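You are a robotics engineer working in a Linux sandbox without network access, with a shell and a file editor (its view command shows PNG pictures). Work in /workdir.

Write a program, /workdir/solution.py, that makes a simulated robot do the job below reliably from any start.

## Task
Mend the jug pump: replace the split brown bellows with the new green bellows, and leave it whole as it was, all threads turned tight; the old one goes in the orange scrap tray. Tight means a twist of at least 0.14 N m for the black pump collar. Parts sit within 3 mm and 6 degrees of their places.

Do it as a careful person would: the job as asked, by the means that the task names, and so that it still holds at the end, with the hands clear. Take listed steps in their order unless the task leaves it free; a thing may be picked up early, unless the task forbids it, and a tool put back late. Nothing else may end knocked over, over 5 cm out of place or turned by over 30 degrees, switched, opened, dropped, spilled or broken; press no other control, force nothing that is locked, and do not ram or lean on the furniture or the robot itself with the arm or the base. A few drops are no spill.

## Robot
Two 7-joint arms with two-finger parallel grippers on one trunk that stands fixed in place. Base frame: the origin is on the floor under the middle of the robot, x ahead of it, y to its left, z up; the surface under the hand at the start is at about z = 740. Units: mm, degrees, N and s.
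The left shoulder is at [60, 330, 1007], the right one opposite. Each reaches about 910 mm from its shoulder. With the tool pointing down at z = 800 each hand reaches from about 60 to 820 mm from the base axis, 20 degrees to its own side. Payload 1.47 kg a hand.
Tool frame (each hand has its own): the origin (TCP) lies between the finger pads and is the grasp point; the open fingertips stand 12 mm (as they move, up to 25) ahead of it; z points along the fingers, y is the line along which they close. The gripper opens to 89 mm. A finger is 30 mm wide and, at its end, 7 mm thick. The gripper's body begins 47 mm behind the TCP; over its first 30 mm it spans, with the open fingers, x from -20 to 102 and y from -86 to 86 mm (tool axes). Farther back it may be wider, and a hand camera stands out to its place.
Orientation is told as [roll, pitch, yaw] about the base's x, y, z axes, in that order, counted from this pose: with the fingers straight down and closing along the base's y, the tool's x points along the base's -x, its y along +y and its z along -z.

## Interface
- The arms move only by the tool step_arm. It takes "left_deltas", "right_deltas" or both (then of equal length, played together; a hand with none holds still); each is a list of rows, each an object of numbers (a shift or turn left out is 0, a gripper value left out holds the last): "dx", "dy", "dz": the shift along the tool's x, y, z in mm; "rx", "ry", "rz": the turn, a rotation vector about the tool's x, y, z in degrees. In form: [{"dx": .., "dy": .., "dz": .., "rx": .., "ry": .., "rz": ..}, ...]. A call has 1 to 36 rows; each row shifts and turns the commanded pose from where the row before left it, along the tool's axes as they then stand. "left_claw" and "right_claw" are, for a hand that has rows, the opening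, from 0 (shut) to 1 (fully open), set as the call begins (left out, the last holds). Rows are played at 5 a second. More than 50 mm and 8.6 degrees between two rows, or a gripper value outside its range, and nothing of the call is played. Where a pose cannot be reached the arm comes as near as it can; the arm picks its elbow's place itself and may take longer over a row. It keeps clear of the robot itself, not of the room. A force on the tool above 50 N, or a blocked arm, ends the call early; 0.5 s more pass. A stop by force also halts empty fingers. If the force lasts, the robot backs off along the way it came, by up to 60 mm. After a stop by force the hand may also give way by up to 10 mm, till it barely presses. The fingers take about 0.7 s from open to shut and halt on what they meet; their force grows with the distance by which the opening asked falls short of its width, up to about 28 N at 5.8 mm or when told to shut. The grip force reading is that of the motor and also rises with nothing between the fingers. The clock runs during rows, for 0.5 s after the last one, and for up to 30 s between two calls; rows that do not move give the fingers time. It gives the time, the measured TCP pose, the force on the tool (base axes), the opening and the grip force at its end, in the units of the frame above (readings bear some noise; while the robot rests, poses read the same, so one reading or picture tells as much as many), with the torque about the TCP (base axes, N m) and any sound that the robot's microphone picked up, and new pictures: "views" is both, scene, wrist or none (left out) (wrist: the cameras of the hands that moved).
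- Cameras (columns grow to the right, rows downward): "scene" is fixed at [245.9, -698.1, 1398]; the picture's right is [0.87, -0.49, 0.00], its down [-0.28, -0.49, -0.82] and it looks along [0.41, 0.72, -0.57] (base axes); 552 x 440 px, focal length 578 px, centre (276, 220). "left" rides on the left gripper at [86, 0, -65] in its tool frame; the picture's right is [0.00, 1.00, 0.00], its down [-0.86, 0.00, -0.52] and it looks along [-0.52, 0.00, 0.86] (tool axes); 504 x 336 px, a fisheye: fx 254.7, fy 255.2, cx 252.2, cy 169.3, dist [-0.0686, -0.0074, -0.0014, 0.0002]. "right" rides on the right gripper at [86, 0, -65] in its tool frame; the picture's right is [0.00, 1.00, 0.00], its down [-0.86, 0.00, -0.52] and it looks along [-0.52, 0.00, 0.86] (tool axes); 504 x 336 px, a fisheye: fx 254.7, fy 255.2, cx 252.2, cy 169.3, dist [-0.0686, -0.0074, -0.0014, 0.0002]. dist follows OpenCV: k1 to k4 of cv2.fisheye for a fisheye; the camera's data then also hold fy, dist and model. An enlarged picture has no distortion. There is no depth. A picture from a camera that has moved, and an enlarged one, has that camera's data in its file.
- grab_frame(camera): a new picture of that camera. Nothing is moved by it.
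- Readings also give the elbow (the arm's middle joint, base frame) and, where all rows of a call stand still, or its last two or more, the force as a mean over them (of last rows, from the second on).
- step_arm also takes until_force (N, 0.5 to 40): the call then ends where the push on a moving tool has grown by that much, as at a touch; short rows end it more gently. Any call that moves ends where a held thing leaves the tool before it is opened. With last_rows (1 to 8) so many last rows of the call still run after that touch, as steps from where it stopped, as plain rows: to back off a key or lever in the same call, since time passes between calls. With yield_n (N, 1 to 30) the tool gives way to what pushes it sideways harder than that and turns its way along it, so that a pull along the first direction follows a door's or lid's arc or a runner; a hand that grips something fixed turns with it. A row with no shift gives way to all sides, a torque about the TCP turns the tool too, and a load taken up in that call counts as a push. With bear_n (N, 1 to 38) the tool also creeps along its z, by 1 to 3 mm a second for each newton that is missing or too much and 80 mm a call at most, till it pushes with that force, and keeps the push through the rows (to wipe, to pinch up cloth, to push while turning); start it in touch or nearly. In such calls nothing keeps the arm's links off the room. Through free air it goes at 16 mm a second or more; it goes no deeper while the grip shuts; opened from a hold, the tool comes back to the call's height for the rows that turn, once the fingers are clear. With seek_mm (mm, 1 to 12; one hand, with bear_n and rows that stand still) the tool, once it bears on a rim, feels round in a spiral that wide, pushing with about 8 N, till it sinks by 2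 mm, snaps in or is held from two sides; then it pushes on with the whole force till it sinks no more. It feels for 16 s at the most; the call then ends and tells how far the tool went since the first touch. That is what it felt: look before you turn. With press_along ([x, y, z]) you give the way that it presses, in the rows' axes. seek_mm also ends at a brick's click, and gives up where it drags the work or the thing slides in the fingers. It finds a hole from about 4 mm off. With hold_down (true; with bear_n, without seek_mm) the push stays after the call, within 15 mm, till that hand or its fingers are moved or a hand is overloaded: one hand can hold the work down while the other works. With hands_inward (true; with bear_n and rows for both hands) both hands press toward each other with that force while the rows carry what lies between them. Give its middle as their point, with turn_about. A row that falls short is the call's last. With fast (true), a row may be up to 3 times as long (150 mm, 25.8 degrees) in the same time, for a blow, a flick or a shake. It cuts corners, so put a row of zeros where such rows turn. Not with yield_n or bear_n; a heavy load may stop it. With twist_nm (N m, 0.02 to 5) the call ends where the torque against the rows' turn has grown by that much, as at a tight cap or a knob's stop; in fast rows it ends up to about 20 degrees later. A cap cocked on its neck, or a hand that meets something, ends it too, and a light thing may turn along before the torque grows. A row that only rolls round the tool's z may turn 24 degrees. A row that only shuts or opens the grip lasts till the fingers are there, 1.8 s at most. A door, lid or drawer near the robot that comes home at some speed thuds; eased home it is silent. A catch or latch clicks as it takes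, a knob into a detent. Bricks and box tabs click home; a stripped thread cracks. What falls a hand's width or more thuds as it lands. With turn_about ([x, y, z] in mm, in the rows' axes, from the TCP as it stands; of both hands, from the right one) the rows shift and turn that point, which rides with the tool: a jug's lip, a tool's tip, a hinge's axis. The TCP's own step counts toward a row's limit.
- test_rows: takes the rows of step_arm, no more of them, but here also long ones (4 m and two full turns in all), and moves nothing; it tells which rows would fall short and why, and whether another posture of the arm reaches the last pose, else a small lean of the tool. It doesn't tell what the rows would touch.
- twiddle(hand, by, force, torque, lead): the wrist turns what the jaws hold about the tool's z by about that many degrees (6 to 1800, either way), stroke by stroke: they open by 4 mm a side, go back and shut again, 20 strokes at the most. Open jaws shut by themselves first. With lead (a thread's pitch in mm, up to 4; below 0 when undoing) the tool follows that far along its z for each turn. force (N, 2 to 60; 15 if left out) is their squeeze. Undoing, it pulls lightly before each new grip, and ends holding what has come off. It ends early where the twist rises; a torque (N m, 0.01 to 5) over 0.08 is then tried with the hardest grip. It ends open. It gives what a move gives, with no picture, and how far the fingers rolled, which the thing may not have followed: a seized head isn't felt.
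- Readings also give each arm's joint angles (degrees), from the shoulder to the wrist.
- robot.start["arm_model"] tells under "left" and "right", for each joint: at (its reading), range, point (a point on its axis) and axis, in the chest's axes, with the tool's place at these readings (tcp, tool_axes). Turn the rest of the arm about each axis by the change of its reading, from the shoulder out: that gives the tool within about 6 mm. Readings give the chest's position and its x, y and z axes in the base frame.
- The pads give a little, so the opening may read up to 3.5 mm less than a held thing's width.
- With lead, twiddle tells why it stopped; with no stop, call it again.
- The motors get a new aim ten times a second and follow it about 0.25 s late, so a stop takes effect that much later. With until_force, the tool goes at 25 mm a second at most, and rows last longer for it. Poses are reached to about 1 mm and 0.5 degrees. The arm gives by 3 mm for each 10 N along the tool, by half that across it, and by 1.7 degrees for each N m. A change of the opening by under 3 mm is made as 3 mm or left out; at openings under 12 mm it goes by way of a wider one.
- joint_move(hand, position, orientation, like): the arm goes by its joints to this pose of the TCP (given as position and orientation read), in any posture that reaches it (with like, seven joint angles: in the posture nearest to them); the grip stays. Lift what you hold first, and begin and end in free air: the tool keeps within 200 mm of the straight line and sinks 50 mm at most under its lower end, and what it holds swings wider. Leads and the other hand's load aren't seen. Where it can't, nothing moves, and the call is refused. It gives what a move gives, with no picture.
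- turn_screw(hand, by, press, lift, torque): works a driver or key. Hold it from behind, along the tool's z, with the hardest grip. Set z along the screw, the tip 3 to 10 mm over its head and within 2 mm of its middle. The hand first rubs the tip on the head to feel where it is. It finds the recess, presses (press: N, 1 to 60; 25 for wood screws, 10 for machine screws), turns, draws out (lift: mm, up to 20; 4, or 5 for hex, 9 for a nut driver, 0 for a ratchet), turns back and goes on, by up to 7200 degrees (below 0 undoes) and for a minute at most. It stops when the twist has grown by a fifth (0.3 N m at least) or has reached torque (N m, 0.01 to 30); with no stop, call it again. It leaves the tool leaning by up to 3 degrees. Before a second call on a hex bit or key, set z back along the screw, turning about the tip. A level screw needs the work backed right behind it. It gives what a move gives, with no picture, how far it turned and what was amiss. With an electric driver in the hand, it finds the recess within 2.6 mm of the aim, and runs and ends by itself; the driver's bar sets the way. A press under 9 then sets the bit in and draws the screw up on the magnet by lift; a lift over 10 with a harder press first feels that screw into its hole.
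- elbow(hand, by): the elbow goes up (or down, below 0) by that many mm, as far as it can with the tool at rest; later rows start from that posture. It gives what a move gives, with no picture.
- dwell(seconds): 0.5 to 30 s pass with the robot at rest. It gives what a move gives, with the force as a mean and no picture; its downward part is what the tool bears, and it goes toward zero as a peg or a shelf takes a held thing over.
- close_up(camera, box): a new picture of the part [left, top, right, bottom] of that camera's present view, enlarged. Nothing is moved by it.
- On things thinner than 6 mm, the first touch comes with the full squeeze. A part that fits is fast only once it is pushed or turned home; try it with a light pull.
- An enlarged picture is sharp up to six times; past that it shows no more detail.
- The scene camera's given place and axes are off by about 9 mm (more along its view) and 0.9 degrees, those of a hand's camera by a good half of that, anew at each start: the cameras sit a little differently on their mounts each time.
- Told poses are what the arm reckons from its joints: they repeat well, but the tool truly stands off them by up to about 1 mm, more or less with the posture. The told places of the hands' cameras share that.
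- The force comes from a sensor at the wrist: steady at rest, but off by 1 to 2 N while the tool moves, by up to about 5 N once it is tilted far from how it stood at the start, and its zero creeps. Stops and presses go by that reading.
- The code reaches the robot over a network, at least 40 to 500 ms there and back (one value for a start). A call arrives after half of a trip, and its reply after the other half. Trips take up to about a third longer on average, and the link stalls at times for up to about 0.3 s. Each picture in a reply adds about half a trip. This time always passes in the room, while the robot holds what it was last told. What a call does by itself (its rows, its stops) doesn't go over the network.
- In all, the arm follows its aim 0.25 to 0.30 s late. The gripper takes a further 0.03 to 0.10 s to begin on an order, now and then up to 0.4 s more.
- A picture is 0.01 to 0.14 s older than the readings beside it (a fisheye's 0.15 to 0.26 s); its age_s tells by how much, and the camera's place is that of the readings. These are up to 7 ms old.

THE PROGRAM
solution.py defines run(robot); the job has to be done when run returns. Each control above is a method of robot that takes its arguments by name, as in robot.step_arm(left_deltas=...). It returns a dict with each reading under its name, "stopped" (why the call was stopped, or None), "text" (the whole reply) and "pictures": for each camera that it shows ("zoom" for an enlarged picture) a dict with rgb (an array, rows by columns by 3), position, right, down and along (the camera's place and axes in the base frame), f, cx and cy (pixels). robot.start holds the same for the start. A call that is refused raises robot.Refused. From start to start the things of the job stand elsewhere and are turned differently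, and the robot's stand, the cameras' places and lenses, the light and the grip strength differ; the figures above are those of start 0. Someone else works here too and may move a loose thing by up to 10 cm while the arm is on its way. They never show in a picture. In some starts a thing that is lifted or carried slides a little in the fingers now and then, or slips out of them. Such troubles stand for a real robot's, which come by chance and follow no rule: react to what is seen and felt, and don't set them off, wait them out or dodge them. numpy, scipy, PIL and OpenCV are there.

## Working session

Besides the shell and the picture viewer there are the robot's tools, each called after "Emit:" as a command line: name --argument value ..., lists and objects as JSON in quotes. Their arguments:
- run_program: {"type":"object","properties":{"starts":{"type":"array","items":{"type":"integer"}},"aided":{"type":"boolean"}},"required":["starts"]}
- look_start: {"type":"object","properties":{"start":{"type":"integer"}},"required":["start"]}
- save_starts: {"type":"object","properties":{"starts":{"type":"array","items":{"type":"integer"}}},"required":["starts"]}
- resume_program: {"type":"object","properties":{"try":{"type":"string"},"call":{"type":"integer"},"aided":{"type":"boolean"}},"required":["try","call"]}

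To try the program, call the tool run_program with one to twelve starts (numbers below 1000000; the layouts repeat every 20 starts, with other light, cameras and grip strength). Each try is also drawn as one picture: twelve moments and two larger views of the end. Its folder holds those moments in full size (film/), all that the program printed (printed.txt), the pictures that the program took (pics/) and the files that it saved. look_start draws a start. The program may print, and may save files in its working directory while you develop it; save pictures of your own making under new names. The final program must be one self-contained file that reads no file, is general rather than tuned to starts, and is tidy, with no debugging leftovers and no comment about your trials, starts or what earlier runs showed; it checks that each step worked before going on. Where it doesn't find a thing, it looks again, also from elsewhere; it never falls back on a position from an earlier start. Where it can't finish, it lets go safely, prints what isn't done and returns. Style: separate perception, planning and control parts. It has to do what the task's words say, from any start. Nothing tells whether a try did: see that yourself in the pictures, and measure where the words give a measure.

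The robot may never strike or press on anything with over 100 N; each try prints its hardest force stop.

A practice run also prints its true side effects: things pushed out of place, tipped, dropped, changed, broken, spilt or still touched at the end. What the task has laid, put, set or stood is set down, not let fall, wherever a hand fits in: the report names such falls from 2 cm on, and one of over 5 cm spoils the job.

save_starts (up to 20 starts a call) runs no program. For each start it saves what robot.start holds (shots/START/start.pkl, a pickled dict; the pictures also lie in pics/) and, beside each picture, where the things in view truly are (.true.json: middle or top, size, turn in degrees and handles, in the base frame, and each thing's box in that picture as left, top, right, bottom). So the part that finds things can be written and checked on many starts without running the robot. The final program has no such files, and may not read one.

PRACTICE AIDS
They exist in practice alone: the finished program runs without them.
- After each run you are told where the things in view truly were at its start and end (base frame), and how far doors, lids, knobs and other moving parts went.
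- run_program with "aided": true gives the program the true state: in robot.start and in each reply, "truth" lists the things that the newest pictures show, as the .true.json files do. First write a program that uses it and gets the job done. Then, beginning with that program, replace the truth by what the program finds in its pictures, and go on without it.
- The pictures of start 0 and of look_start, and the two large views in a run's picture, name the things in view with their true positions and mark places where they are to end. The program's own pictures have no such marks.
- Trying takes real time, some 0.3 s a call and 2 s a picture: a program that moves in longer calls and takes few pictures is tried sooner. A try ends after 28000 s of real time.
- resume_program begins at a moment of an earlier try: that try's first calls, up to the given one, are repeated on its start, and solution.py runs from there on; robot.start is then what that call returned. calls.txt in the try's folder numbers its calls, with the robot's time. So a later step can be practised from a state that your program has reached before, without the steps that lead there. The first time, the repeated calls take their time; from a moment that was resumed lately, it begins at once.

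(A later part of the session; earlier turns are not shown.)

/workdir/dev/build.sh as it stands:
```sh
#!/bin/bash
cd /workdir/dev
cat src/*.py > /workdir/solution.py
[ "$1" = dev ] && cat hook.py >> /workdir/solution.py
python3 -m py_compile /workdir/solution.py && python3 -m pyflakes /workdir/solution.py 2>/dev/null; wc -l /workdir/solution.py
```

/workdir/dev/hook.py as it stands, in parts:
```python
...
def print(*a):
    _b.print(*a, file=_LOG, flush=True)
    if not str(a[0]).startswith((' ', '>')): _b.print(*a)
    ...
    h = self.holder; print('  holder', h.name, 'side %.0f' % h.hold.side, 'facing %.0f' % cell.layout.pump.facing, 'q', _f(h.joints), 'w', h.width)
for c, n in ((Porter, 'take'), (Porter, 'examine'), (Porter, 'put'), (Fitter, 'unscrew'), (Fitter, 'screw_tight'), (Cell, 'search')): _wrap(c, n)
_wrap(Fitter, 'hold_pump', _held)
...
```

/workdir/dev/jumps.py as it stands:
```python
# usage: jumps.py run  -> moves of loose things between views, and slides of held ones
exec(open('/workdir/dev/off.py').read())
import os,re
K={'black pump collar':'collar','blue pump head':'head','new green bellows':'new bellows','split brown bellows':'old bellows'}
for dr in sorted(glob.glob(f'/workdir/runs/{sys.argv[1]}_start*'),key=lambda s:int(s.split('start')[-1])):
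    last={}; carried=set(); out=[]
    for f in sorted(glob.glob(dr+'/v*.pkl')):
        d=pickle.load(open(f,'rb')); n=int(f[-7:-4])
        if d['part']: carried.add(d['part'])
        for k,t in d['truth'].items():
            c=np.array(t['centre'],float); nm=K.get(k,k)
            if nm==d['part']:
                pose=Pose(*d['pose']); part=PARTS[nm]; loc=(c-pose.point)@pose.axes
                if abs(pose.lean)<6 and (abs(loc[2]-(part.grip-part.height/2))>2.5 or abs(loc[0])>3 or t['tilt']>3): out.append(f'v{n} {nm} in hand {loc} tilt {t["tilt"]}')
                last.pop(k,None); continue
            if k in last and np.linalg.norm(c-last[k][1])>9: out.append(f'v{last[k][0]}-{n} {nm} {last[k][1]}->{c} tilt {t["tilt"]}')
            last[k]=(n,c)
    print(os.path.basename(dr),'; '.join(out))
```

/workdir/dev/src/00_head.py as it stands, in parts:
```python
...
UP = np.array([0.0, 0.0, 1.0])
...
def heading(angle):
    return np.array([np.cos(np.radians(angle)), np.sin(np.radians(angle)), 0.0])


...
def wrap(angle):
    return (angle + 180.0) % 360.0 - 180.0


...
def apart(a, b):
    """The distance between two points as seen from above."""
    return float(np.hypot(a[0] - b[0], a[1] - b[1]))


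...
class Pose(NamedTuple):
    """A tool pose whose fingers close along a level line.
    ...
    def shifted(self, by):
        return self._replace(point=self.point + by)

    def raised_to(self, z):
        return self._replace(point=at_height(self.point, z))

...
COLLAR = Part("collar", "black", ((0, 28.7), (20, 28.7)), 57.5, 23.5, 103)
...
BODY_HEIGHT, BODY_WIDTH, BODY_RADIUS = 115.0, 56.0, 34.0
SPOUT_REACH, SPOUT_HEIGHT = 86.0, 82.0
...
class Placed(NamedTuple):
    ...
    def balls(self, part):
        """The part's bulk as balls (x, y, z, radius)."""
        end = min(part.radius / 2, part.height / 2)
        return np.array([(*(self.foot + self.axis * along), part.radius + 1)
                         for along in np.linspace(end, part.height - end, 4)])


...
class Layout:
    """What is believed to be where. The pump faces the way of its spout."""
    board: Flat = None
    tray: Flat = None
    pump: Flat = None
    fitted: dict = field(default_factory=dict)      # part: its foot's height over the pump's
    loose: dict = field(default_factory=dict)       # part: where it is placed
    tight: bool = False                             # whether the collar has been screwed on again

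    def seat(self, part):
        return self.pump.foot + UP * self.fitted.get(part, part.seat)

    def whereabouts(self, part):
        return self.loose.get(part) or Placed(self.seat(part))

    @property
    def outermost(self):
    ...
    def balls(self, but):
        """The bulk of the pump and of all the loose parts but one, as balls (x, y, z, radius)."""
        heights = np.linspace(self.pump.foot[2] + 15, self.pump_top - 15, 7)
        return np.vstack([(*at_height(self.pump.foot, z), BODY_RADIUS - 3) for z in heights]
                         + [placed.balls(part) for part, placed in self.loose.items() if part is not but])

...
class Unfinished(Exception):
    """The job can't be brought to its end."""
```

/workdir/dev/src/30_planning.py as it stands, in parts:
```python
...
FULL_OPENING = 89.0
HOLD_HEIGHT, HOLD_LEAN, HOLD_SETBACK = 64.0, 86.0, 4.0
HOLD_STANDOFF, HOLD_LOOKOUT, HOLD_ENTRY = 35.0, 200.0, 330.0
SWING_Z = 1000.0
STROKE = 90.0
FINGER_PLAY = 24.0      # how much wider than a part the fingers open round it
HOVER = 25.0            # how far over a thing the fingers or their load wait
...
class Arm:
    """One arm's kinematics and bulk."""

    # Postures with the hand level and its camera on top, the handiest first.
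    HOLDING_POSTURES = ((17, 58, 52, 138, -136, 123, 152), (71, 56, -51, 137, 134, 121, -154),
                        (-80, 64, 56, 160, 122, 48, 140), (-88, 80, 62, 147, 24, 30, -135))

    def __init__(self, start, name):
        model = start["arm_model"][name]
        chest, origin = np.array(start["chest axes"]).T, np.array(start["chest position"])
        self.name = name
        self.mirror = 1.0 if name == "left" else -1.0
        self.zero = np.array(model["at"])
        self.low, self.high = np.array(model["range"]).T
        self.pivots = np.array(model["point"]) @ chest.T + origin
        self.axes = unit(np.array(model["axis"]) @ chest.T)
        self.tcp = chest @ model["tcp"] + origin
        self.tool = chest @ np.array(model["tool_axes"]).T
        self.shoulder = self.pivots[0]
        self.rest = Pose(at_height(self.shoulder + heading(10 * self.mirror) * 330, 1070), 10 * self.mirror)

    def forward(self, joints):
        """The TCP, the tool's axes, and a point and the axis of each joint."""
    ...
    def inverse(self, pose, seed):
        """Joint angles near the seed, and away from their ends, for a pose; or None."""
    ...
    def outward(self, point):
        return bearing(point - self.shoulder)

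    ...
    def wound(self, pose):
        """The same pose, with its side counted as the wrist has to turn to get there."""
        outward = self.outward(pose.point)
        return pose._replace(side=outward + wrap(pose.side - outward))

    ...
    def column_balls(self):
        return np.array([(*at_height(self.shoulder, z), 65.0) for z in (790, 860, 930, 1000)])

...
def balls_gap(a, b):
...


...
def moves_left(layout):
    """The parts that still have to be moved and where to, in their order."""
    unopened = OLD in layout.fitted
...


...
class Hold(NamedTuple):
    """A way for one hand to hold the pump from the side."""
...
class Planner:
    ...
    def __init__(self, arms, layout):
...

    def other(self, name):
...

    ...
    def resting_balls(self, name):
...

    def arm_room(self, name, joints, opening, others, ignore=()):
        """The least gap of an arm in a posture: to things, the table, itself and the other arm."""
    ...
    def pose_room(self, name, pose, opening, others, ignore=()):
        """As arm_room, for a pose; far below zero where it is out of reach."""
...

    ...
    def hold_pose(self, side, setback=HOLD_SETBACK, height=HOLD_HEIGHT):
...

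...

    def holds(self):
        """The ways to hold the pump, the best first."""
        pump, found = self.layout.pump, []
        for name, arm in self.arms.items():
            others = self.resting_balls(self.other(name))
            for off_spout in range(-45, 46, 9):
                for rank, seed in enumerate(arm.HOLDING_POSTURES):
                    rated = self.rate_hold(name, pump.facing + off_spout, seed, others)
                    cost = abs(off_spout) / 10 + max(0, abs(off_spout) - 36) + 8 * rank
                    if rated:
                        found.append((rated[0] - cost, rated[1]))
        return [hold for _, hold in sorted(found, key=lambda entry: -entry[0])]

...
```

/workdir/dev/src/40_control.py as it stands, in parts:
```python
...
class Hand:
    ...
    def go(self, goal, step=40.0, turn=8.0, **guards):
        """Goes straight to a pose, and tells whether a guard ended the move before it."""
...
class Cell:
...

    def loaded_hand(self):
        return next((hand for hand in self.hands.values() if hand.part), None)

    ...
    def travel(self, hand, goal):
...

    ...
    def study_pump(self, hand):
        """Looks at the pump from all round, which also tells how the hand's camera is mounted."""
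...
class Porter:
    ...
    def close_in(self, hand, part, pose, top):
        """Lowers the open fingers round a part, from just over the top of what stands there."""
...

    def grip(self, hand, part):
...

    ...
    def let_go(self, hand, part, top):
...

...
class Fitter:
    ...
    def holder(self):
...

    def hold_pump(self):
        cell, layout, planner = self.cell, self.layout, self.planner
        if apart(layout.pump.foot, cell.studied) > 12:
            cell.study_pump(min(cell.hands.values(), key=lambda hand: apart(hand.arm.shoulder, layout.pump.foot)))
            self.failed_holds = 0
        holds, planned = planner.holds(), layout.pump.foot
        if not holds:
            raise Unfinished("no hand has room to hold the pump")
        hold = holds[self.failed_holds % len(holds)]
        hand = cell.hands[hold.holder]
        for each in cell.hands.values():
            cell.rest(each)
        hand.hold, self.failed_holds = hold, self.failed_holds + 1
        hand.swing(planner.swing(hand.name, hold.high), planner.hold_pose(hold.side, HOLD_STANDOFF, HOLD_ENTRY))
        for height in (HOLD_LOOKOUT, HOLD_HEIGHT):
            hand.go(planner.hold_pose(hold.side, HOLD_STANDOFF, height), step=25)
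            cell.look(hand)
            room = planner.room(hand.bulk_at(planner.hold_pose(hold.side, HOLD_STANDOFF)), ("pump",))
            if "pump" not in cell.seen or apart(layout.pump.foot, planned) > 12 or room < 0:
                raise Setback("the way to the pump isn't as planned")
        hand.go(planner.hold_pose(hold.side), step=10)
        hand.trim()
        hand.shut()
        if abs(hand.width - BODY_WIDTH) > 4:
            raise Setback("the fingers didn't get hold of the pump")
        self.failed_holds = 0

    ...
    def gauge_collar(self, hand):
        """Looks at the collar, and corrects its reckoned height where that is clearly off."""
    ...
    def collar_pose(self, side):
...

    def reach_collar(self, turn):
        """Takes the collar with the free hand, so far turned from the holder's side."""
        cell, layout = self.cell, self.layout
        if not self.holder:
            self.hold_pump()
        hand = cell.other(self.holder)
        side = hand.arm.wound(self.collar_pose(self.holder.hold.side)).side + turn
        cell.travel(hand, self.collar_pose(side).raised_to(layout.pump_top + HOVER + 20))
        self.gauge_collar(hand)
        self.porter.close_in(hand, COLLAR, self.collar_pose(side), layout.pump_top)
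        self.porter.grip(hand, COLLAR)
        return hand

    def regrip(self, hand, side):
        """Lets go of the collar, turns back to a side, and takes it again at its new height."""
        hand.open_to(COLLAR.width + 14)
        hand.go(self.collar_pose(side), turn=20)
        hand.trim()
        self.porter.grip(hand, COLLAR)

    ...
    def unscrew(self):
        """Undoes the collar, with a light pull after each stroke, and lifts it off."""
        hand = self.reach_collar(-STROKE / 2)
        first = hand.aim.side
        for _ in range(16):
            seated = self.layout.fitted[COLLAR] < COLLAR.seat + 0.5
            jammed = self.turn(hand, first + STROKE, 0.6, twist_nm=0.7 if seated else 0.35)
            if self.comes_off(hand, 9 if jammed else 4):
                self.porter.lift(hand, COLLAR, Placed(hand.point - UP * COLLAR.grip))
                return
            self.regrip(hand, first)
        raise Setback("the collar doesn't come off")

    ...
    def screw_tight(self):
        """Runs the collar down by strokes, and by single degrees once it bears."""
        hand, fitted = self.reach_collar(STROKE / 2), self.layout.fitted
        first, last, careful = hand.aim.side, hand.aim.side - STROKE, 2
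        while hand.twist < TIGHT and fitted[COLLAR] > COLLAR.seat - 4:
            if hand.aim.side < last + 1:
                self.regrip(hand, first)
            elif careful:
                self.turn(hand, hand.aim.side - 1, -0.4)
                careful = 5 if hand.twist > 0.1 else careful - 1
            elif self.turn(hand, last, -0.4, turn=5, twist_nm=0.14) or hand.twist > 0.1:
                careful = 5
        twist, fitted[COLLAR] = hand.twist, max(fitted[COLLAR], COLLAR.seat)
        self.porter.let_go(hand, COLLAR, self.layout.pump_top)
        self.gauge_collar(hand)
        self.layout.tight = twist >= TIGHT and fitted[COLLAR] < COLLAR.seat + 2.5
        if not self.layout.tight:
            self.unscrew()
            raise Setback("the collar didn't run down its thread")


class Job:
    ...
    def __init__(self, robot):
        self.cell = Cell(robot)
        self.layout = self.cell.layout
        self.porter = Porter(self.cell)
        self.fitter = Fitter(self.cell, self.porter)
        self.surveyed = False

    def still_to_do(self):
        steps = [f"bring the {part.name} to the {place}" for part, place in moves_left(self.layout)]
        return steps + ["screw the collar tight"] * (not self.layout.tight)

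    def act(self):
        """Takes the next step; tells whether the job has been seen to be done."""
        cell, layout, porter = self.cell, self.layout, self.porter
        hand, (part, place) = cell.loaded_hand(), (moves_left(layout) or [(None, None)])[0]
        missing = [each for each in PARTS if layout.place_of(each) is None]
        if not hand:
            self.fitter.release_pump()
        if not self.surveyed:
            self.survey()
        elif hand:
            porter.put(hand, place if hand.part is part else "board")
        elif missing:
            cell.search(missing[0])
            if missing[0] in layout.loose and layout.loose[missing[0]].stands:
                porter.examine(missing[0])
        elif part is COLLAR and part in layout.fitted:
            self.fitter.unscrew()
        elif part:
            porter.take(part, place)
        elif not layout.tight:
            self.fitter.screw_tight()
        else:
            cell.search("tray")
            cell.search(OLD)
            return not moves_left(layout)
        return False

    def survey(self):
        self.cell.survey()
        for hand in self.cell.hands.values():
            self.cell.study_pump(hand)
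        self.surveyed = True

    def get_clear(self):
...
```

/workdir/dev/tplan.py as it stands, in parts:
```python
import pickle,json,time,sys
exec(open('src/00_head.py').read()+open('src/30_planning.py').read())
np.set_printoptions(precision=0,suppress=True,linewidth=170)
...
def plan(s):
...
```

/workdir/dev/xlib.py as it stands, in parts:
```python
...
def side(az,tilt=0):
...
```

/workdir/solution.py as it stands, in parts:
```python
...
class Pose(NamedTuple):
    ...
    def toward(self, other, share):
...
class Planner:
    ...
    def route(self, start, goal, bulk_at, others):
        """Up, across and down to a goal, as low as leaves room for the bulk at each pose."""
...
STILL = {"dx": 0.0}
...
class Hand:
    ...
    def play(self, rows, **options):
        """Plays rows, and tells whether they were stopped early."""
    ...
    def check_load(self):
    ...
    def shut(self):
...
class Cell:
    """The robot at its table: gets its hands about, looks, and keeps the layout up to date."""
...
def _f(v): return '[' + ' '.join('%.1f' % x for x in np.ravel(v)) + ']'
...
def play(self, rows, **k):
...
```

Emit:
run_program --starts '[19,39,38,15,21,22,25,26,27,36]' --aided true

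```text
start 19: the program ran to its end; ended at 595 s after 312 calls; force stops 0; side effects: none; picture: runs/020_start19/film.png
truly, at the start (base frame, mm): white pump body middle [440.0, -138.0, 805.0], turned -27.0 degrees; new green bellows middle [598.0, -159.0, 780.0], turned 99.0 degrees; blue pump head middle [427.0, -163.0, 883.0], turned -27.0 degrees; black pump collar middle [427.0, -163.0, 861.0], turned -27.0 degrees; orange scrap tray top [519.0, -294.0, 752.0], turned -86.0 degrees; teal drying board middle [478.0, -147.0, 744.0], turned -86.0 degrees; orange scrap tray middle [519.0, -294.0, 763.0], turned -86.0 degrees; jug pump leaflet middle [803.0, -62.0, 873.0], turned -93.0 degrees
truly, at the end (base frame, mm): white pump body middle [440.0, -138.0, 805.0], turned -27.0 degrees; new green bellows middle [598.0, -159.0, 780.0], turned 99.0 degrees; blue pump head middle [427.0, -163.0, 883.0], turned -27.0 degrees; black pump collar middle [427.0, -163.0, 861.0], turned -27.0 degrees; orange scrap tray top [519.0, -294.0, 752.0], turned -86.0 degrees; orange scrap tray middle [519.0, -294.0, 763.0], turned -86.0 degrees; teal drying board middle [478.0, -147.0, 744.0], turned -86.0 degrees
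Setback: the right hand didn't get through.
Setback: the right arm refused a move (it found no way there; nothing moved).
Setback: the right hand didn't get through.
Setback: the right arm refused a move (it found no way there; nothing moved).
Setback: the right hand didn't get through.
Setback: the right arm refused a move (it found no way there; nothing moved).
Setback: the right hand didn't get through.
Setback: the right arm refused a move (it found no way there; nothing moved).
Setback: the right hand didn't get through.
Setback: the right arm refused a move (it found no way there; nothing moved).
Setback: the right hand didn't get through.
Setback: the right arm refused a move (it found no way there; nothing moved).
Setback: the right hand didn't get through.
Setback: the right arm refused a move (it found no way there; nothing moved).
Setback: the right hand didn't get through.
Setback: the right arm refused a move (it found no way there; nothing moved).
Stopped, as it has been tried too often. Not done: bring the collar to the board; bring the head to the board; bring the old bellows to the tray; bring the new bellows to the pump; bring the head to the pump; bring the collar to the pump; screw the collar tight.

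start 39: the program ran to its end; ended at 499 s after 312 calls; force stops 0; side effects: none; picture: runs/020_start39/film.png
truly, at the start (base frame, mm): white pump body middle [440.0, -138.0, 805.0], turned -27.0 degrees; new green bellows middle [598.0, -159.0, 780.0], turned 99.0 degrees; blue pump head middle [427.0, -163.0, 883.0], turned -27.0 degrees; black pump collar middle [427.0, -163.0, 861.0], turned -27.0 degrees; orange scrap tray top [519.0, -294.0, 752.0], turned -86.0 degrees; orange scrap tray middle [519.0, -294.0, 763.0], turned -86.0 degrees; teal drying board middle [478.0, -147.0, 744.0], turned -86.0 degrees
truly, at the end (base frame, mm): white pump body middle [440.0, -138.0, 805.0], turned -27.0 degrees; new green bellows middle [598.0, -159.0, 780.0], turned 99.0 degrees; blue pump head middle [427.0, -163.0, 883.0], turned -27.0 degrees; black pump collar middle [427.0, -163.0, 861.0], turned -27.0 degrees; orange scrap tray top [519.0, -294.0, 752.0], turned -86.0 degrees; orange scrap tray middle [519.0, -294.0, 763.0], turned -86.0 degrees; teal drying board middle [478.0, -147.0, 744.0], turned -86.0 degrees
Setback: the right hand didn't get through.
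Setback: the right arm refused a move (it found no way there; nothing moved).
Setback: the right hand didn't get through.
Setback: the right arm refused a move (it found no way there; nothing moved).
Setback: the right hand didn't get through.
Setback: the right arm refused a move (it found no way there; nothing moved).
Setback: the right hand didn't get through.
Setback: the right arm refused a move (it found no way there; nothing moved).
Setback: the right hand didn't get through.
Setback: the right arm refused a move (it found no way there; nothing moved).
Setback: the right hand didn't get through.
Setback: the right arm refused a move (it found no way there; nothing moved).
Setback: the right hand didn't get through.
Setback: the right arm refused a move (it found no way there; nothing moved).
Setback: the right hand didn't get through.
Setback: the right arm refused a move (it found no way there; nothing moved).
Stopped, as it has been tried too often. Not done: bring the collar to the board; bring the head to the board; bring the old bellows to the tray; bring the new bellows to the pump; bring the head to the pump; bring the collar to the pump; screw the collar tight.

start 38: the program ran to its end; ended at 613 s after 327 calls; force stops 0; side effects: none; picture: runs/020_start38/film.png
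truly, at the start (base frame, mm): white pump body middle [381.0, -105.0, 805.0], turned -43.0 degrees; new green bellows middle [477.0, 119.0, 780.0], turned -34.0 degrees; blue pump head middle [361.0, -126.0, 883.0], turned -43.0 degrees; black pump collar middle [361.0, -126.0, 861.0], turned -43.0 degrees; orange scrap tray top [428.0, -244.0, 752.0], turned -86.0 degrees; orange scrap tray middle [428.0, -244.0, 763.0], turned -86.0 degrees; teal drying board middle [388.0, -97.0, 744.0], turned -86.0 degrees
truly, at the end (base frame, mm): white pump body middle [382.0, -103.0, 805.0], turned -44.0 degrees; blue pump head middle [362.0, -125.0, 883.0], turned -25.0 degrees; black pump collar middle [362.0, -125.0, 861.0], turned -46.0 degrees; split brown bellows middle [427.0, -246.0, 784.0], turned -5.0 degrees; orange scrap tray top [428.0, -244.0, 752.0], turned -86.0 degrees; orange scrap tray middle [428.0, -244.0, 763.0], turned -86.0 degrees; teal drying board middle [388.0, -97.0, 744.0], turned -86.0 degrees
The pump is mended, and the old bellows is in the tray.

start 15: the program ran to its end; ended at 568 s after 335 calls; force stops 0; side effects: none; picture: runs/020_start15/film.png
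truly, at the start (base frame, mm): white pump body middle [332.0, 77.0, 805.0], turned -59.0 degrees; new green bellows middle [386.0, 254.0, 780.0], turned 11.0 degrees; blue pump head middle [307.0, 62.0, 883.0], turned -59.0 degrees; black pump collar middle [307.0, 62.0, 861.0], turned -59.0 degrees; orange scrap tray top [389.0, -107.0, 752.0], turned -92.0 degrees; orange scrap tray middle [389.0, -107.0, 763.0], turned -92.0 degrees; teal drying board middle [364.0, 44.0, 744.0], turned -92.0 degrees; jug pump leaflet middle [678.0, -50.0, 873.0], turned -106.0 degrees
truly, at the end (base frame, mm): white pump body middle [331.0, 77.0, 805.0], turned -58.0 degrees; blue pump head middle [306.0, 61.0, 883.0], turned -55.0 degrees; black pump collar middle [306.0, 61.0, 861.0], turned -49.0 degrees; split brown bellows middle [388.0, -107.0, 784.0], turned -85.0 degrees; orange scrap tray top [389.0, -106.0, 752.0], turned -92.0 degrees; orange scrap tray middle [389.0, -106.0, 763.0], turned -92.0 degrees
The pump is mended, and the old bellows is in the tray.

start 21: the program ran to its end; ended at 866 s after 426 calls; force stops 0; side effects: none; picture: runs/020_start21/film.png
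truly, at the start (base frame, mm): white pump body middle [394.0, 43.0, 805.0], turned -101.0 degrees; new green bellows middle [533.0, 187.0, 780.0], turned 48.0 degrees; blue pump head middle [366.0, 48.0, 883.0], turned -101.0 degrees; black pump collar middle [366.0, 48.0, 861.0], turned -101.0 degrees; orange scrap tray top [488.0, -106.0, 752.0], turned -87.0 degrees; orange scrap tray middle [488.0, -106.0, 763.0], turned -87.0 degrees; teal drying board middle [449.0, 42.0, 744.0], turned -87.0 degrees; jug pump leaflet middle [717.0, -33.0, 873.0], turned -90.0 degrees
truly, at the end (base frame, mm): white pump body middle [395.0, 41.0, 805.0], turned -102.0 degrees; blue pump head middle [366.0, 47.0, 883.0], turned 24.0 degrees; black pump collar middle [366.0, 47.0, 861.0], turned -99.0 degrees; split brown bellows middle [487.0, -105.0, 784.0], turned -124.0 degrees; orange scrap tray top [488.0, -106.0, 752.0], turned -87.0 degrees; orange scrap tray middle [488.0, -106.0, 763.0], turned -87.0 degrees
Setback: the fingers didn't get hold of the new bellows.
The pump is mended, and the old bellows is in the tray.

start 22: the program ran to its end; ended at 544 s after 327 calls; force stops 0; side effects: none; picture: runs/020_start22/film.png
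truly, at the start (base frame, mm): white pump body middle [438.0, -16.0, 805.0], turned -88.0 degrees; new green bellows middle [475.0, 137.0, 780.0], turned -8.0 degrees; blue pump head middle [409.0, -18.0, 883.0], turned -88.0 degrees; black pump collar middle [409.0, -18.0, 861.0], turned -88.0 degrees; orange scrap tray top [420.0, -214.0, 752.0], turned -93.0 degrees; orange scrap tray middle [420.0, -214.0, 763.0], turned -93.0 degrees; teal drying board middle [399.0, -62.0, 744.0], turned -93.0 degrees; jug pump leaflet middle [713.0, -55.0, 873.0], turned -81.0 degrees
truly, at the end (base frame, mm): white pump body middle [437.0, -19.0, 805.0], turned -88.0 degrees; blue pump head middle [407.0, -21.0, 883.0], turned -81.0 degrees; black pump collar middle [408.0, -20.0, 861.0], turned -82.0 degrees; split brown bellows middle [422.0, -216.0, 784.0], turned -71.0 degrees; orange scrap tray top [421.0, -214.0, 752.0], turned -93.0 degrees; orange scrap tray middle [421.0, -214.0, 763.0], turned -93.0 degrees
The pump is mended, and the old bellows is in the tray.

start 25: the program ran to its end; ended at 543 s after 349 calls; force stops 0; side effects: none; picture: runs/020_start25/film.png
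truly, at the start (base frame, mm): white pump body middle [381.0, -38.0, 805.0], turned -111.0 degrees; new green bellows middle [488.0, 41.0, 780.0], turned -13.0 degrees; blue pump head middle [354.0, -28.0, 883.0], turned -111.0 degrees; black pump collar middle [354.0, -28.0, 861.0], turned -111.0 degrees; orange scrap tray top [432.0, -240.0, 752.0], turned -84.0 degrees; orange scrap tray middle [432.0, -240.0, 763.0], turned -84.0 degrees; teal drying board middle [387.0, -94.0, 744.0], turned -84.0 degrees; jug pump leaflet middle [697.0, -123.0, 873.0], turned -100.0 degrees
truly, at the end (base frame, mm): white pump body middle [381.0, -40.0, 805.0], turned -112.0 degrees; blue pump head middle [354.0, -30.0, 883.0], turned -148.0 degrees; black pump collar middle [354.0, -29.0, 861.0], turned -126.0 degrees; split brown bellows middle [431.0, -243.0, 784.0], turned -123.0 degrees; orange scrap tray top [432.0, -240.0, 752.0], turned -84.0 degrees; orange scrap tray middle [432.0, -240.0, 763.0], turned -84.0 degrees; teal drying board middle [387.0, -94.0, 744.0], turned -84.0 degrees
The pump is mended, and the old bellows is in the tray.

start 26: the program ran to its end; ended at 581 s after 349 calls; force stops 0; side effects: none; picture: runs/020_start26/film.png
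truly, at the start (base frame, mm): white pump body middle [409.0, 63.0, 805.0], turned -65.0 degrees; new green bellows middle [520.0, -21.0, 780.0], turned 64.0 degrees; blue pump head middle [382.0, 50.0, 883.0], turned -65.0 degrees; black pump collar middle [382.0, 50.0, 861.0], turned -65.0 degrees; orange scrap tray top [486.0, -142.0, 752.0], turned -91.0 degrees; orange scrap tray middle [486.0, -142.0, 763.0], turned -91.0 degrees; teal drying board middle [458.0, 8.0, 744.0], turned -91.0 degrees
truly, at the end (base frame, mm): white pump body middle [407.0, 64.0, 805.0], turned -65.0 degrees; blue pump head middle [380.0, 52.0, 883.0], turned -65.0 degrees; black pump collar middle [381.0, 52.0, 861.0], turned -94.0 degrees; split brown bellows middle [483.0, -142.0, 784.0], turned -91.0 degrees; orange scrap tray top [485.0, -142.0, 752.0], turned -91.0 degrees; orange scrap tray middle [485.0, -142.0, 763.0], turned -91.0 degrees
Setback: the fingers didn't get hold of the collar.
The pump is mended, and the old bellows is in the tray.

start 27: the program ran to its end; ended at 569 s after 344 calls; force stops 0; side effects: none; picture: runs/020_start27/film.png
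truly, at the start (base frame, mm): white pump body middle [382.0, 35.0, 805.0], turned -62.0 degrees; new green bellows middle [422.0, 198.0, 780.0], turned 164.0 degrees; blue pump head middle [357.0, 21.0, 883.0], turned -62.0 degrees; black pump collar middle [357.0, 21.0, 861.0], turned -62.0 degrees; orange scrap tray top [480.0, -107.0, 752.0], turned -87.0 degrees; orange scrap tray middle [480.0, -107.0, 763.0], turned -87.0 degrees; teal drying board middle [441.0, 41.0, 744.0], turned -87.0 degrees; jug pump leaflet middle [749.0, 12.0, 873.0], turned -81.0 degrees
truly, at the end (base frame, mm): white pump body middle [381.0, 34.0, 805.0], turned -62.0 degrees; blue pump head middle [355.0, 20.0, 883.0], turned -120.0 degrees; black pump collar middle [355.0, 21.0, 861.0], turned -72.0 degrees; split brown bellows middle [477.0, -107.0, 784.0], turned -82.0 degrees; orange scrap tray top [480.0, -107.0, 752.0], turned -87.0 degrees; orange scrap tray middle [480.0, -107.0, 763.0], turned -87.0 degrees
Setback: the fingers didn't get hold of the new bellows.
The pump is mended, and the old bellows is in the tray.

start 36: the program ran to its end; ended at 556 s after 338 calls; force stops 0; side effects: none; picture: runs/020_start36/film.png
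truly, at the start (base frame, mm): white pump body middle [369.0, 29.0, 805.0], turned -69.0 degrees; new green bellows middle [327.0, 124.0, 780.0], turned -69.0 degrees; blue pump head middle [341.0, 19.0, 883.0], turned -69.0 degrees; black pump collar middle [341.0, 19.0, 861.0], turned -69.0 degrees; orange scrap tray top [423.0, -139.0, 752.0], turned -86.0 degrees; teal drying board middle [383.0, 9.0, 744.0], turned -86.0 degrees; jug pump leaflet middle [701.0, 29.0, 873.0], turned -88.0 degrees; orange scrap tray middle [423.0, -139.0, 763.0], turned -86.0 degrees
truly, at the end (base frame, mm): white pump body middle [367.0, 33.0, 805.0], turned -68.0 degrees; blue pump head middle [341.0, 22.0, 883.0], turned -64.0 degrees; black pump collar middle [340.0, 22.0, 861.0], turned -81.0 degrees; split brown bellows middle [421.0, -138.0, 784.0], turned -71.0 degrees; orange scrap tray top [423.0, -139.0, 752.0], turned -86.0 degrees; orange scrap tray middle [423.0, -139.0, 763.0], turned -86.0 degrees
The pump is mended, and the old bellows is in the tray.
```

```bash
cd /workdir/runs; sed -n '/^> unscrew/,$p' 020_start19/log.txt | cut -c1-420 | head -24; cd ../dev; python3 jumps.py 020 | cut -c1-400
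```

```text
> unscrew c31 t 67.0
> hold_pump c31 t 67.0
   c41 r [399.8 -188.6 1034.0] F [0.6 0.4 -0.5] Tz -0.01 w 88.8  | right hand out of reach, approached as far as the arm can: row 3 (row 3: the arm would meet the robot's body; short by 22.0 mm and 0.0 degrees)
Setback: the right hand didn't get through.
> unscrew c53 t 114.5
> hold_pump c53 t 114.5
Setback: the right arm refused a move (it found no way there; nothing moved).
> unscrew c61 t 140.8
> hold_pump c61 t 140.8
   c70 r [400.3 -189.0 1034.5] F [0.4 0.3 -0.4] Tz -0.02 w 88.8  | right hand out of reach, approached as far as the arm can: row 3 (row 3: the arm would meet the robot's body; short by 22.0 mm and 0.0 degrees)
Setback: the right hand didn't get through.
> unscrew c82 t 180.9
> hold_pump c82 t 180.9
Setback: the right arm refused a move (it found no way there; nothing moved).
> unscrew c90 t 207.6
> hold_pump c90 t 207.6
   c99 r [400.4 -188.3 1034.3] F [0.4 0.3 -0.5] Tz -0.01 w 88.8  | right hand out of reach, approached as far as the arm can: row 3 (row 3: the arm would meet the robot's body; short by 22.0 mm and 0.0 degrees)
Setback: the right hand didn't get through.
> unscrew c111 t 246.7
> hold_pump c111 t 246.7
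Setback: the right arm refused a move (it found no way there; nothing moved).
> unscrew c119 t 271.2
> hold_pump c119 t 271.2
   c128 r [400.8 -188.3 1034.5] F [0.5 0.6 -0.6] Tz -0.03 w 88.8  | right hand out of reach, approached as far as the arm can: row 3 (row 3: the arm would meet the robot's body; short by 22.0 mm and 0.0 degrees)
020_start15 v24-25 head [444.  43. 768.]->[441. 132. 768.] tilt 0; v27 head in hand [0.1 0.1 8.5] tilt 0
020_start19 
020_start21 v24-25 new bellows [533. 187. 780.]->[438. 195. 767.] tilt 90; v28 collar in hand [0.3 0.2 8.1] tilt 1
020_start22 
020_start25 
020_start26 v28-29 collar [388. 190. 758.]->[469. 156. 758.] tilt 0
020_start27 v22-23 new bellows [422. 198. 780.]->[339. 218. 780.] tilt 0
020_start36 
020_start38 
020_start39 
```

```bash
cd /workdir/runs; for s in 21 26 27; do echo == $s; grep -v "turn\|TOUCH" 020_start$s/log.txt | grep -B3 -A14 "Setback" | cut -c1-200; done
```

```text
== 21
  look 23 c188 l [486.2 -106.6 875.8] -66/-0 pump [-0.0 -1.5] old [0.2 -0.5 -0.0] 0 0.3s
> take new bellows pump c188 t 375.9
  look 24 c190 l [532.8 187.4 875.1] -37/-0 pump [0.2 -2.0] col [-0.1 -1.1 -0.0] 0 hea [0.4 -0.8 -1.0] 0 new [0.1 -0.1 -0.0] 0 0.2s
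Setback: the fingers didn't get hold of the new bellows.
> take new bellows pump c200 t 398.0
  look 25 c202 l [533.2 186.9 873.9] -37/0 pump [0.3 -2.2] col [-0.5 -1.1 -0.0] 0 hea [0.2 -0.9 -1.0] 0 0.3s
> search new bellows c202 t 400.8
   pick_out v25 new bellows ('board', '[438.6 193.5 767.8]', '[1.0 -0.1 0.0]') true ([438.0, 195.0, 767.0], 90)
> take new bellows pump c202 t 400.8
> examine new bellows c202 t 400.8
  look 26 c204 l [438.7 193.3 852.8] 85/0 pump [0.7 -2.4] col [0.2 -0.9 -0.0] 0 hea [0.1 -1.3 -1.0] 0 new [0.3 -1.9 -0.9] 89 0.3s
> search new bellows c204 t 408.1
   pick_out v26 new bellows ('board', '[438.0 193.2 766.1]', '[-1.0 0.1 -0.0]') true ([438.0, 195.0, 767.0], 90)
> take collar board c204 t 408.1
  look 27 c206 l [351.4 175.2 831.8] 32/-0 pump [1.4 -1.6] col [0.8 -0.2 -0.0] 0 hea [0.4 -0.1 -1.0] 0 new [0.3 -0.6 -0.9] 91 0.2s
> put left board c212 t 424.1
  look 28 c216 l [366.0 -73.6 795.1] -53/0 pump [0.1 -1.0] HELD col [0.5 0.0 18.8] tilt 0.9 err [0.0 -0.2 0.7] true tilt 1 old [1.1 1.3 0.0] 0 0.4s
  look 29 c223 l [366.1 -73.1 828.1] -53/-1 pump [0.2 -0.9] col [0.5 -1.3 -0.0] 0 old [0.4 0.5 0.0] 0 0.3s
== 26
   fitted head [0.1 0.3 0.0]
> take collar pump c212 t 348.4
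  look 28 c215 l [385.8 190.5 831.3] -23/0 pump [0.0 0.1] col [-0.5 0.4 -0.0] 0 0.1s
Setback: the fingers didn't get hold of the collar.
> take collar pump c225 t 366.8
  look 29 c227 l [388.3 189.0 831.1] -23/0 pump [0.1 0.3] col [-1.2 1.4 0.0] 0 0.1s
> take collar pump c227 t 368.9
  look 30 c229 l [468.4 157.5 831.4] 117/-0 pump [-0.1 -0.3] col [-1.4 0.8 -0.0] 0 0.1s
> put left pump c235 t 383.7
  look 31 c239 l [388.9 11.3 949.1] 99/-0 pump [-0.7 0.9] HELD col [0.7 0.0 23.2] tilt 0.0 err [1.0 -0.1 0.1] true tilt 1 0.2s
   fitted head [-0.0 0.5 -0.0]
  look 32 c246 l [381.6 52.8 961.2] 99/0 pump [-0.6 0.9] 0.1s
   fitted collar [0.0 0.0 -0.2]
> screw_tight c246 t 402.6
> hold_pump c246 t 402.6
  look 33 c256 r [347.1 38.5 948.0] 24/86 pump [-0.5 -0.3] 0.1s
  look 34 c258 r [348.9 37.5 812.7] 24/86 pump [-0.9 -0.5] old [-0.2 -0.5 -0.0] 0 0.2s
  holder right side 24 facing 24 q [14.0 44.0 47.8 149.6 -152.9 103.0 153.8] w 55.6
== 27
  look 21 c175 l [477.7 -107.2 875.9] -67/0 pump [-1.3 0.7] old [-1.4 -0.5 -0.0] 0 0.2s
> take new bellows pump c175 t 282.5
  look 22 c177 l [420.3 199.9 874.5] -20/-0 pump [-2.4 -0.2] col [-1.4 0.4 -0.0] 0 hea [-1.0 -0.2 -1.0] 0 new [-0.5 -0.2 -0.0] 0 0.2s
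Setback: the fingers didn't get hold of the new bellows.
> take new bellows pump c187 t 301.2
  look 23 c189 l [421.4 196.9 874.4] -20/0 pump [-2.9 -0.7] col [-1.9 -0.0 -0.0] 0 hea [-1.1 -0.6 -1.0] 0 new [-1.2 0.6 0.0] 0 0.3s
> take new bellows pump c189 t 303.1
  look 24 c191 l [337.7 218.4 874.5] -62/0 col [-1.0 -0.4 0.0] 0 new [0.2 -0.5 -0.0] 0 0.2s
> put left pump c197 t 314.9
  look 25 c200 l [337.7 57.0 954.3] -66/-0 pump [-1.3 -0.8] col [-0.6 0.1 -0.0] 0 hea [-1.1 -1.4 -1.0] 0 HELD new [-0.2 -0.0 65.8] tilt 0.0 err [0.4 0.7 0.5] true tilt 0 0.3s
  look 26 c207 l [355.6 20.9 946.8] -67/-0 pump [-0.9 -0.7] hea [-0.4 -1.7 -1.0] 0 0.1s
   fitted new bellows [-0.0 0.4 0.0]
> take head pump c207 t 331.6
  look 27 c210 l [508.4 107.1 837.6] -106/-0 pump [-1.7 -0.3] col [-1.3 0.7 -0.0] 0 hea [-0.8 -0.6 -1.0] 0 0.1s
> put left pump c216 t 344.7
  look 28 c220 l [365.6 58.7 942.3] -106/-0 pump [-1.1 -0.5] HELD hea [-0.6 0.0 30.1] tilt 0.0 err [0.7 0.0 0.8] true tilt 0 old [-2.7 -0.7 -0.0] 0 0.3s
   fitted new bellows [-0.1 0.2 0.0]
  look 29 c227 l [355.3 19.9 961.3] -106/0 pump [-1.2 -0.6] old [-2.8 -0.9 -0.0] 0 0.1s
```

```bash
cd /workdir/dev; cp -r src src_020; python3 - <<'E'
p='src/30_planning.py'; s=open(p).read()
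a=s.index("    # Postures with the hand level"); b=s.index("    def __init__(self, start, name):")
s=s[:a]+'''    HOLDING_POSTURE = (17, 58, 52, 138, -136, 123, 152)     # the hand level, its camera on top

'''+s[b:]
a=s.index("    def holds(self):")
s=s[:a]+'''    def rated_holds(self, reach):
        """The scores and the holds that there is room for, so many degrees either side of the spout's way."""
        for name in self.arms:
            others = self.resting_balls(self.other(name))
            for off_spout in range(-reach, reach + 1, 9):
                score, hold = self.rate_hold(name, self.layout.pump.facing + off_spout, others)
                if hold:
                    yield score - abs(off_spout) / 10, hold

    def holds(self):
        """The ways to hold the pump from behind its spout, the best first."""
        def merit(rated):
            return rated[0] - max(0, abs(rated[1].side - self.layout.pump.facing) - 36)

        return [hold for _, hold in sorted(self.rated_holds(45), key=merit, reverse=True)]

    def handy_turn(self):
        """The turn of the pump after which it can be held best, with room for the spout's sweep."""
        pump = self.layout.pump
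        for _, hold in sorted(self.rated_holds(135), key=lambda rated: -rated[0]):
            off_spout = hold.side - pump.facing
            turn = off_spout - np.clip(off_spout, -18, 18)
            sweep = [(*(pump.foot + heading(pump.facing + way) * reach + UP * (SPOUT_HEIGHT - 20)), 15)
                     for way in np.linspace(0, turn, 20) for reach in (SPOUT_REACH - 30, SPOUT_REACH)]
            if self.room(np.array(sweep), ("pump",)) > 0:
                return turn
        return 0.0

    def rate_hold(self, name, side, others):
        """The score of a hold from a side, and the hold; or None for it, if the arms have no room."""
        arm, worker, postures = self.arms[name], self.other(name), []
        for pose in [self.hold_pose(side)] + [self.hold_pose(side, HOLD_STANDOFF, height)
                                              for height in (HOLD_HEIGHT, HOLD_LOOKOUT, HOLD_ENTRY)]:
            postures.append(arm.inverse(pose, postures[-1] if postures else arm.HOLDING_POSTURE))
            if postures[-1] is None:
                return 0.0, None
        slack = min(arm.slack(joints) for joints in postures)
        room = min(self.arm_room(name, joints, FULL_OPENING, others, ("pump",)) for joints in postures)
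        arms_gap = min(balls_gap(np.vstack(arm.balls(joints, FULL_OPENING)), others) for joints in postures)
        elbow = arm.forward(postures[0])[2][3]
        if slack < 5 or room < 0 or arms_gap < ARMS_GAP or elbow[2] < arm.shoulder[2]:
            return 0.0, None
        swing = min(self.arm_room(name, joints, FULL_OPENING, others)
                    for joints in self.swing(name, postures[-1]))
        links = np.vstack([arm.balls(postures[0], BODY_WIDTH)[1], arm.column_balls()])
        top = self.arms[worker].wound(Pose(self.layout.seat(COLLAR) + UP * COLLAR.grip, side))
        work = min(self.pose_room(worker, top._replace(side=top.side + turn).shifted(UP * lift),
                                  FULL_OPENING, links, ("pump",))
                   for turn in (-STROKE / 2, STROKE / 2) for lift in (0, 100))
        score = min(room, 25) + min(slack, 18) * 1.5 + (min(swing, 40) + min(work, 40) + min(arms_gap, 120)) / 2
        return score, Hold(name, side, postures[-1]) if min(swing, work) >= 0 else None
'''
s=s.replace("SWING_Z = 1000.0\n","SWING_Z = 1000.0\nARMS_GAP = 65.0         # the robot lets its arms come no nearer to each other\n")
open(p,'w').write(s)

p='src/00_head.py'; s=open(p).read()
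s=s.replace('''    tight: bool = False                             # whether the collar has been screwed on again
''','''    tight: bool = True                              # whether the collar is screwed home
''')
open(p,'w').write(s)

p='src/40_control.py'; s=open(p).read()
s=s.replace('''    def loaded_hand(self):''','''    def pump_side_hand(self):
        return min(self.hands.values(), key=lambda hand: apart(hand.arm.shoulder, self.layout.pump.foot))

    def loaded_hand(self):''')
a=s.index("    def hold_pump(self):"); b=s.index("        hand = cell.hands[hold.holder]")
s=s[:a]+'''    def choose_hold(self):
        """The next way to hold the pump; while it is still shut, it is turned if there are too few."""
        cell, layout, planner = self.cell, self.layout, self.planner
        if apart(layout.pump.foot, cell.studied) > 12:
            cell.study_pump(cell.pump_side_hand())
            self.failed_holds = 0
        holds = planner.holds()
        turn = planner.handy_turn() if layout.tight and len(holds) < self.failed_holds + 3 else 0.0
        if turn:
            self.turn_pump(turn)
            holds, self.failed_holds = planner.holds(), 0
        if not holds:
            raise Unfinished("no hand has room to hold the pump")
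        return holds[self.failed_holds % len(holds)]

    def turn_pump(self, turn):
        """Turns the whole pump where it stands, by its tight collar."""
        hand = self.cell.pump_side_hand()
        self.take_collar(hand, hand.arm.outward(self.layout.pump.foot) - turn / 2)
        hand.go(hand.aim._replace(side=hand.aim.side + turn).shifted(UP * 0.5), turn=4, twist_nm=0.15)
        self.porter.let_go(hand, COLLAR, self.layout.pump_top)
        self.cell.study_pump(hand)

    def hold_pump(self):
        cell, layout, planner = self.cell, self.layout, self.planner
        hold, planned = self.choose_hold(), layout.pump.foot
'''+s[b:]
a=s.index("    def reach_collar(self, turn):"); b=s.index("    def regrip(self")
s=s[:a]+'''    def take_collar(self, hand, side):
        self.cell.travel(hand, self.collar_pose(side).raised_to(self.layout.pump_top + HOVER + 20))
        self.gauge_collar(hand)
        self.porter.close_in(hand, COLLAR, self.collar_pose(side), self.layout.pump_top)
        self.porter.grip(hand, COLLAR)

    def take_both(self, turn):
        """Holds the pump, and takes its collar with the other hand, so far turned from the holder's side."""
        if not self.holder:
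            self.hold_pump()
        hand = self.cell.other(self.holder)
        self.take_collar(hand, hand.arm.wound(self.collar_pose(self.holder.hold.side)).side + turn)
        return hand

'''+s[b:]
s=s.replace('''        hand = self.reach_collar(-STROKE / 2)
        first = hand.aim.side
''','''        hand = self.take_both(-STROKE / 2)
        first, self.layout.tight = hand.aim.side, False
''')
s=s.replace("self.reach_collar(STROKE / 2)","self.take_both(STROKE / 2)")
s=s.replace('''        self.surveyed = False

    def still_to_do(self):
        steps = [f"bring the {part.name} to the {place}" for part, place in moves_left(self.layout)]
        return steps + ["screw the collar tight"] * (not self.layout.tight)
''','''        self.facing = None      # the way that the pump faced when it was found

    def pump_turned(self):
        """How far the pump has been turned, if that is worth undoing."""
        turned = 0.0 if self.facing is None else wrap(self.layout.pump.facing - self.facing)
        return turned if abs(turned) > 8 else 0.0

    def still_to_do(self):
        moves = moves_left(self.layout)
        steps = [f"bring the {part.name} to the {place}" for part, place in moves]
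        steps += ["screw the collar tight"] * ((COLLAR, "pump") in moves or not self.layout.tight)
        return steps + ["turn the pump back"] * bool(self.pump_turned())
''')
s=s.replace("        if not self.surveyed:\n","        if self.facing is None:\n")
s=s.replace("        self.surveyed = True\n","        self.facing = self.layout.pump.facing\n")
s=s.replace('''            self.fitter.screw_tight()
        else:''','''            self.fitter.screw_tight()
        elif self.pump_turned():
            self.fitter.turn_pump(-self.pump_turned())
        else:''')
open(p,'w').write(s)

p='hook.py'; s=open(p).read()
s=s.replace("(Fitter, 'screw_tight'),","(Fitter, 'screw_tight'), (Fitter, 'turn_pump'),")
open(p,'w').write(s)
E
cat > /tmp/th.py <<'E'
exec(open('tplan.py').read().split("if __name__")[0])
for s in range(20):
    P,L=plan(s); t=time.time(); H=P.holds(); t=time.time()-t
    d=lambda h:'%s%d q1=%d'%(h.holder[0],h.side,h.high[0])
    print(s,len(H),L.pump.foot[:2],round(L.pump.facing),' | '.join(d(h) for h in H[:4]),'%.1fs'%t,end=' ')
    if len(H)<4:
        t=time.time(); turn=P.handy_turn(); L.pump=L.pump._replace(facing=L.pump.facing+turn); H=P.holds()
        print('-> turn',turn,len(H),' | '.join(d(h) for h in H[:4]),'%.1fs'%(time.time()-t),end='')
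    print()
E
python3 /tmp/th.py; ./build.sh dev
```

```text
0 8 [583. -64.] -7 l11 q1=6 | l20 q1=17 | r2 q1=-28 | l2 q1=-3 0.2s 
1 7 [366.  48.] -11 r16 q1=-37 | r25 q1=-51 | r7 q1=-22 | r-2 q1=-8 0.3s 
2 9 [409. -18.] 2 l-7 q1=-39 | r11 q1=-53 | l-16 q1=-53 | r2 q1=-39 0.3s 
3 8 [404. -41.] 34 l-2 q1=-24 | r7 q1=-51 | l7 q1=-9 | r16 q1=-67 0.2s 
4 10 [473.  68.] -35 r-17 q1=12 | l-8 q1=-72 | r-8 q1=-1 | l1 q1=-59 0.3s 
5 6 [354. -28.] -21 l-21 q1=-46 | l-12 q1=-31 | l-30 q1=-61 | l-3 q1=-18 0.3s 
6 7 [382.  50.] 25 r25 q1=-54 | r16 q1=-40 | r7 q1=-25 | r-2 q1=-11 0.3s 
7 6 [357.  21.] 28 r19 q1=-45 | r10 q1=-30 | r28 q1=-60 | l-8 q1=-35 0.3s 
8 8 [420. -78.] 31 l4 q1=-3 | l-5 q1=-22 | r4 q1=-59 | l-14 q1=-40 0.3s 
9 4 [ 332. -150.] 14 l-13 q1=0 | l-22 q1=-19 | l-31 q1=-33 | l-4 q1=17 0.2s 
10 13 [542.  59.] 2 l2 q1=-60 | r2 q1=-17 | r-7 q1=-3 | r11 q1=-26 0.3s 
11 7 [415.  88.] 40 r22 q1=-45 | r13 q1=-35 | r4 q1=-15 | r31 q1=14 0.3s 
12 4 [378. 155.] 52 r25 q1=-34 | r16 q1=-12 | r34 q1=10 | r7 q1=8 0.2s 
13 7 [430. 150.] 4 r22 q1=-17 | r13 q1=-7 | r31 q1=-6 | r4 q1=8 0.3s 
14 6 [408. 124.] 12 r12 q1=-19 | r3 q1=1 | r21 q1=-39 | r30 q1=5 0.3s 
15 4 [307.  62.] 31 r22 q1=-28 | r31 q1=-44 | r13 q1=-14 | r4 q1=-2 0.2s 
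16 5 [341.  19.] 21 r21 q1=-45 | r12 q1=-29 | r30 q1=-60 | r3 q1=-16 0.3s 
17 7 [378. 108.] -9 r9 q1=-13 | r18 q1=-32 | r27 q1=-42 | r0 q1=4 0.3s 
18 1 [ 361. -126.] 47 l2 q1=15 0.2s -> turn -36.0 5 l-7 q1=0 | l-16 q1=-19 | l-25 q1=-35 | l-34 q1=-49 0.7s
19 0 [ 427. -163.] 63  0.1s -> turn -72.0 6 l-27 q1=-15 | l-18 q1=-11 | l-9 q1=5 | l-36 q1=-3 0.8s
1890 /workdir/solution.py
```

```bash
cd /workdir/dev; cat > hook_fault.py <<'E'

# ---------------- DEV FAULTS ----------------
_PUMPS = {0: (583, -64), 1: (366, 48), 2: (409, -18), 3: (404, -41), 4: (473, 68), 5: (354, -28), 6: (382, 50), 7: (357, 21), 8: (420, -78), 9: (332, -150),
          10: (542, 59), 11: (415, 88), 12: (378, 155), 13: (430, 150), 14: (408, 124), 15: (307, 62), 16: (341, 19), 17: (378, 108), 18: (361, -126), 19: (427, -163)}
_FAULTS = __FAULTS__
_DONE = []
_follow = Cell.follow
def follow(self, hand, goal):
    if hand.part and self.layout.pump:
        if not _DONE: _DONE.append(min(_PUMPS, key=lambda k: apart(_PUMPS[k], self.studied)))
        to = 'pump' if apart(goal.point, self.layout.pump.foot) < 45 else 'away'
        for fault in _FAULTS.get(_DONE[0], ()):
            if fault not in _DONE and fault[:2] == (hand.part.name[:3], to):
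                _DONE.append(fault)
                way = self.planner.route(hand.aim, goal, hand.bulk_at, self.others(hand))
                hand.go(way[0]); hand.go(way[0].toward(way[1], fault[2]))
                print('FAULT', fault, _f(hand.point))
                hand.play([STILL], **{f'{hand.name}_claw': 0.9}); hand.shut(); hand.check_load()
    _follow(self, hand, goal)
Cell.follow = follow
E
cat > mkf.sh <<'E'
#!/bin/bash
cd /workdir/dev; ./build.sh dev; python3 - "$1" <<'P'
import sys
open('/workdir/solution.py','a').write(open('/workdir/dev/hook_fault.py').read().replace('__FAULTS__',sys.argv[1]))
P
python3 -m py_compile /workdir/solution.py
E
chmod +x mkf.sh
./mkf.sh "{0:[('col','away',.5)],3:[('hea','away',.5)],4:[('old','away',.5)],8:[('new','pump',.5)],9:[('hea','pump',.6)],10:[('col','pump',.6)],11:[('new','pump',.9)],12:[('old','away',.15)],13:[('hea','away',.1)]}"; tail -22 ../solution.py | head -8
```

```text
1890 /workdir/solution.py
    print('   pick_out v%d' % _N[0], part.name, r and (self.layout.place_of(part), _f(w.middle(part)), _f(w.axis)), 'true', t and (t['centre'], t['tilt'])); return r
Cell.pick_out = pick_out

# ---------------- DEV FAULTS ----------------
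_PUMPS = {0: (583, -64), 1: (366, 48), 2: (409, -18), 3: (404, -41), 4: (473, 68), 5: (354, -28), 6: (382, 50), 7: (357, 21), 8: (420, -78), 9: (332, -150),
          10: (542, 59), 11: (415, 88), 12: (378, 155), 13: (430, 150), 14: (408, 124), 15: (307, 62), 16: (341, 19), 17: (378, 108), 18: (361, -126), 19: (427, -163)}
_FAULTS = {0:[('col','away',.5)],3:[('hea','away',.5)],4:[('old','away',.5)],8:[('new','pump',.5)],9:[('hea','pump',.6)],10:[('col','pump',.6)],11:[('new','pump',.9)],12:[('old','away',.15)],13:[('hea','away',.1)]}
_DONE = []
```

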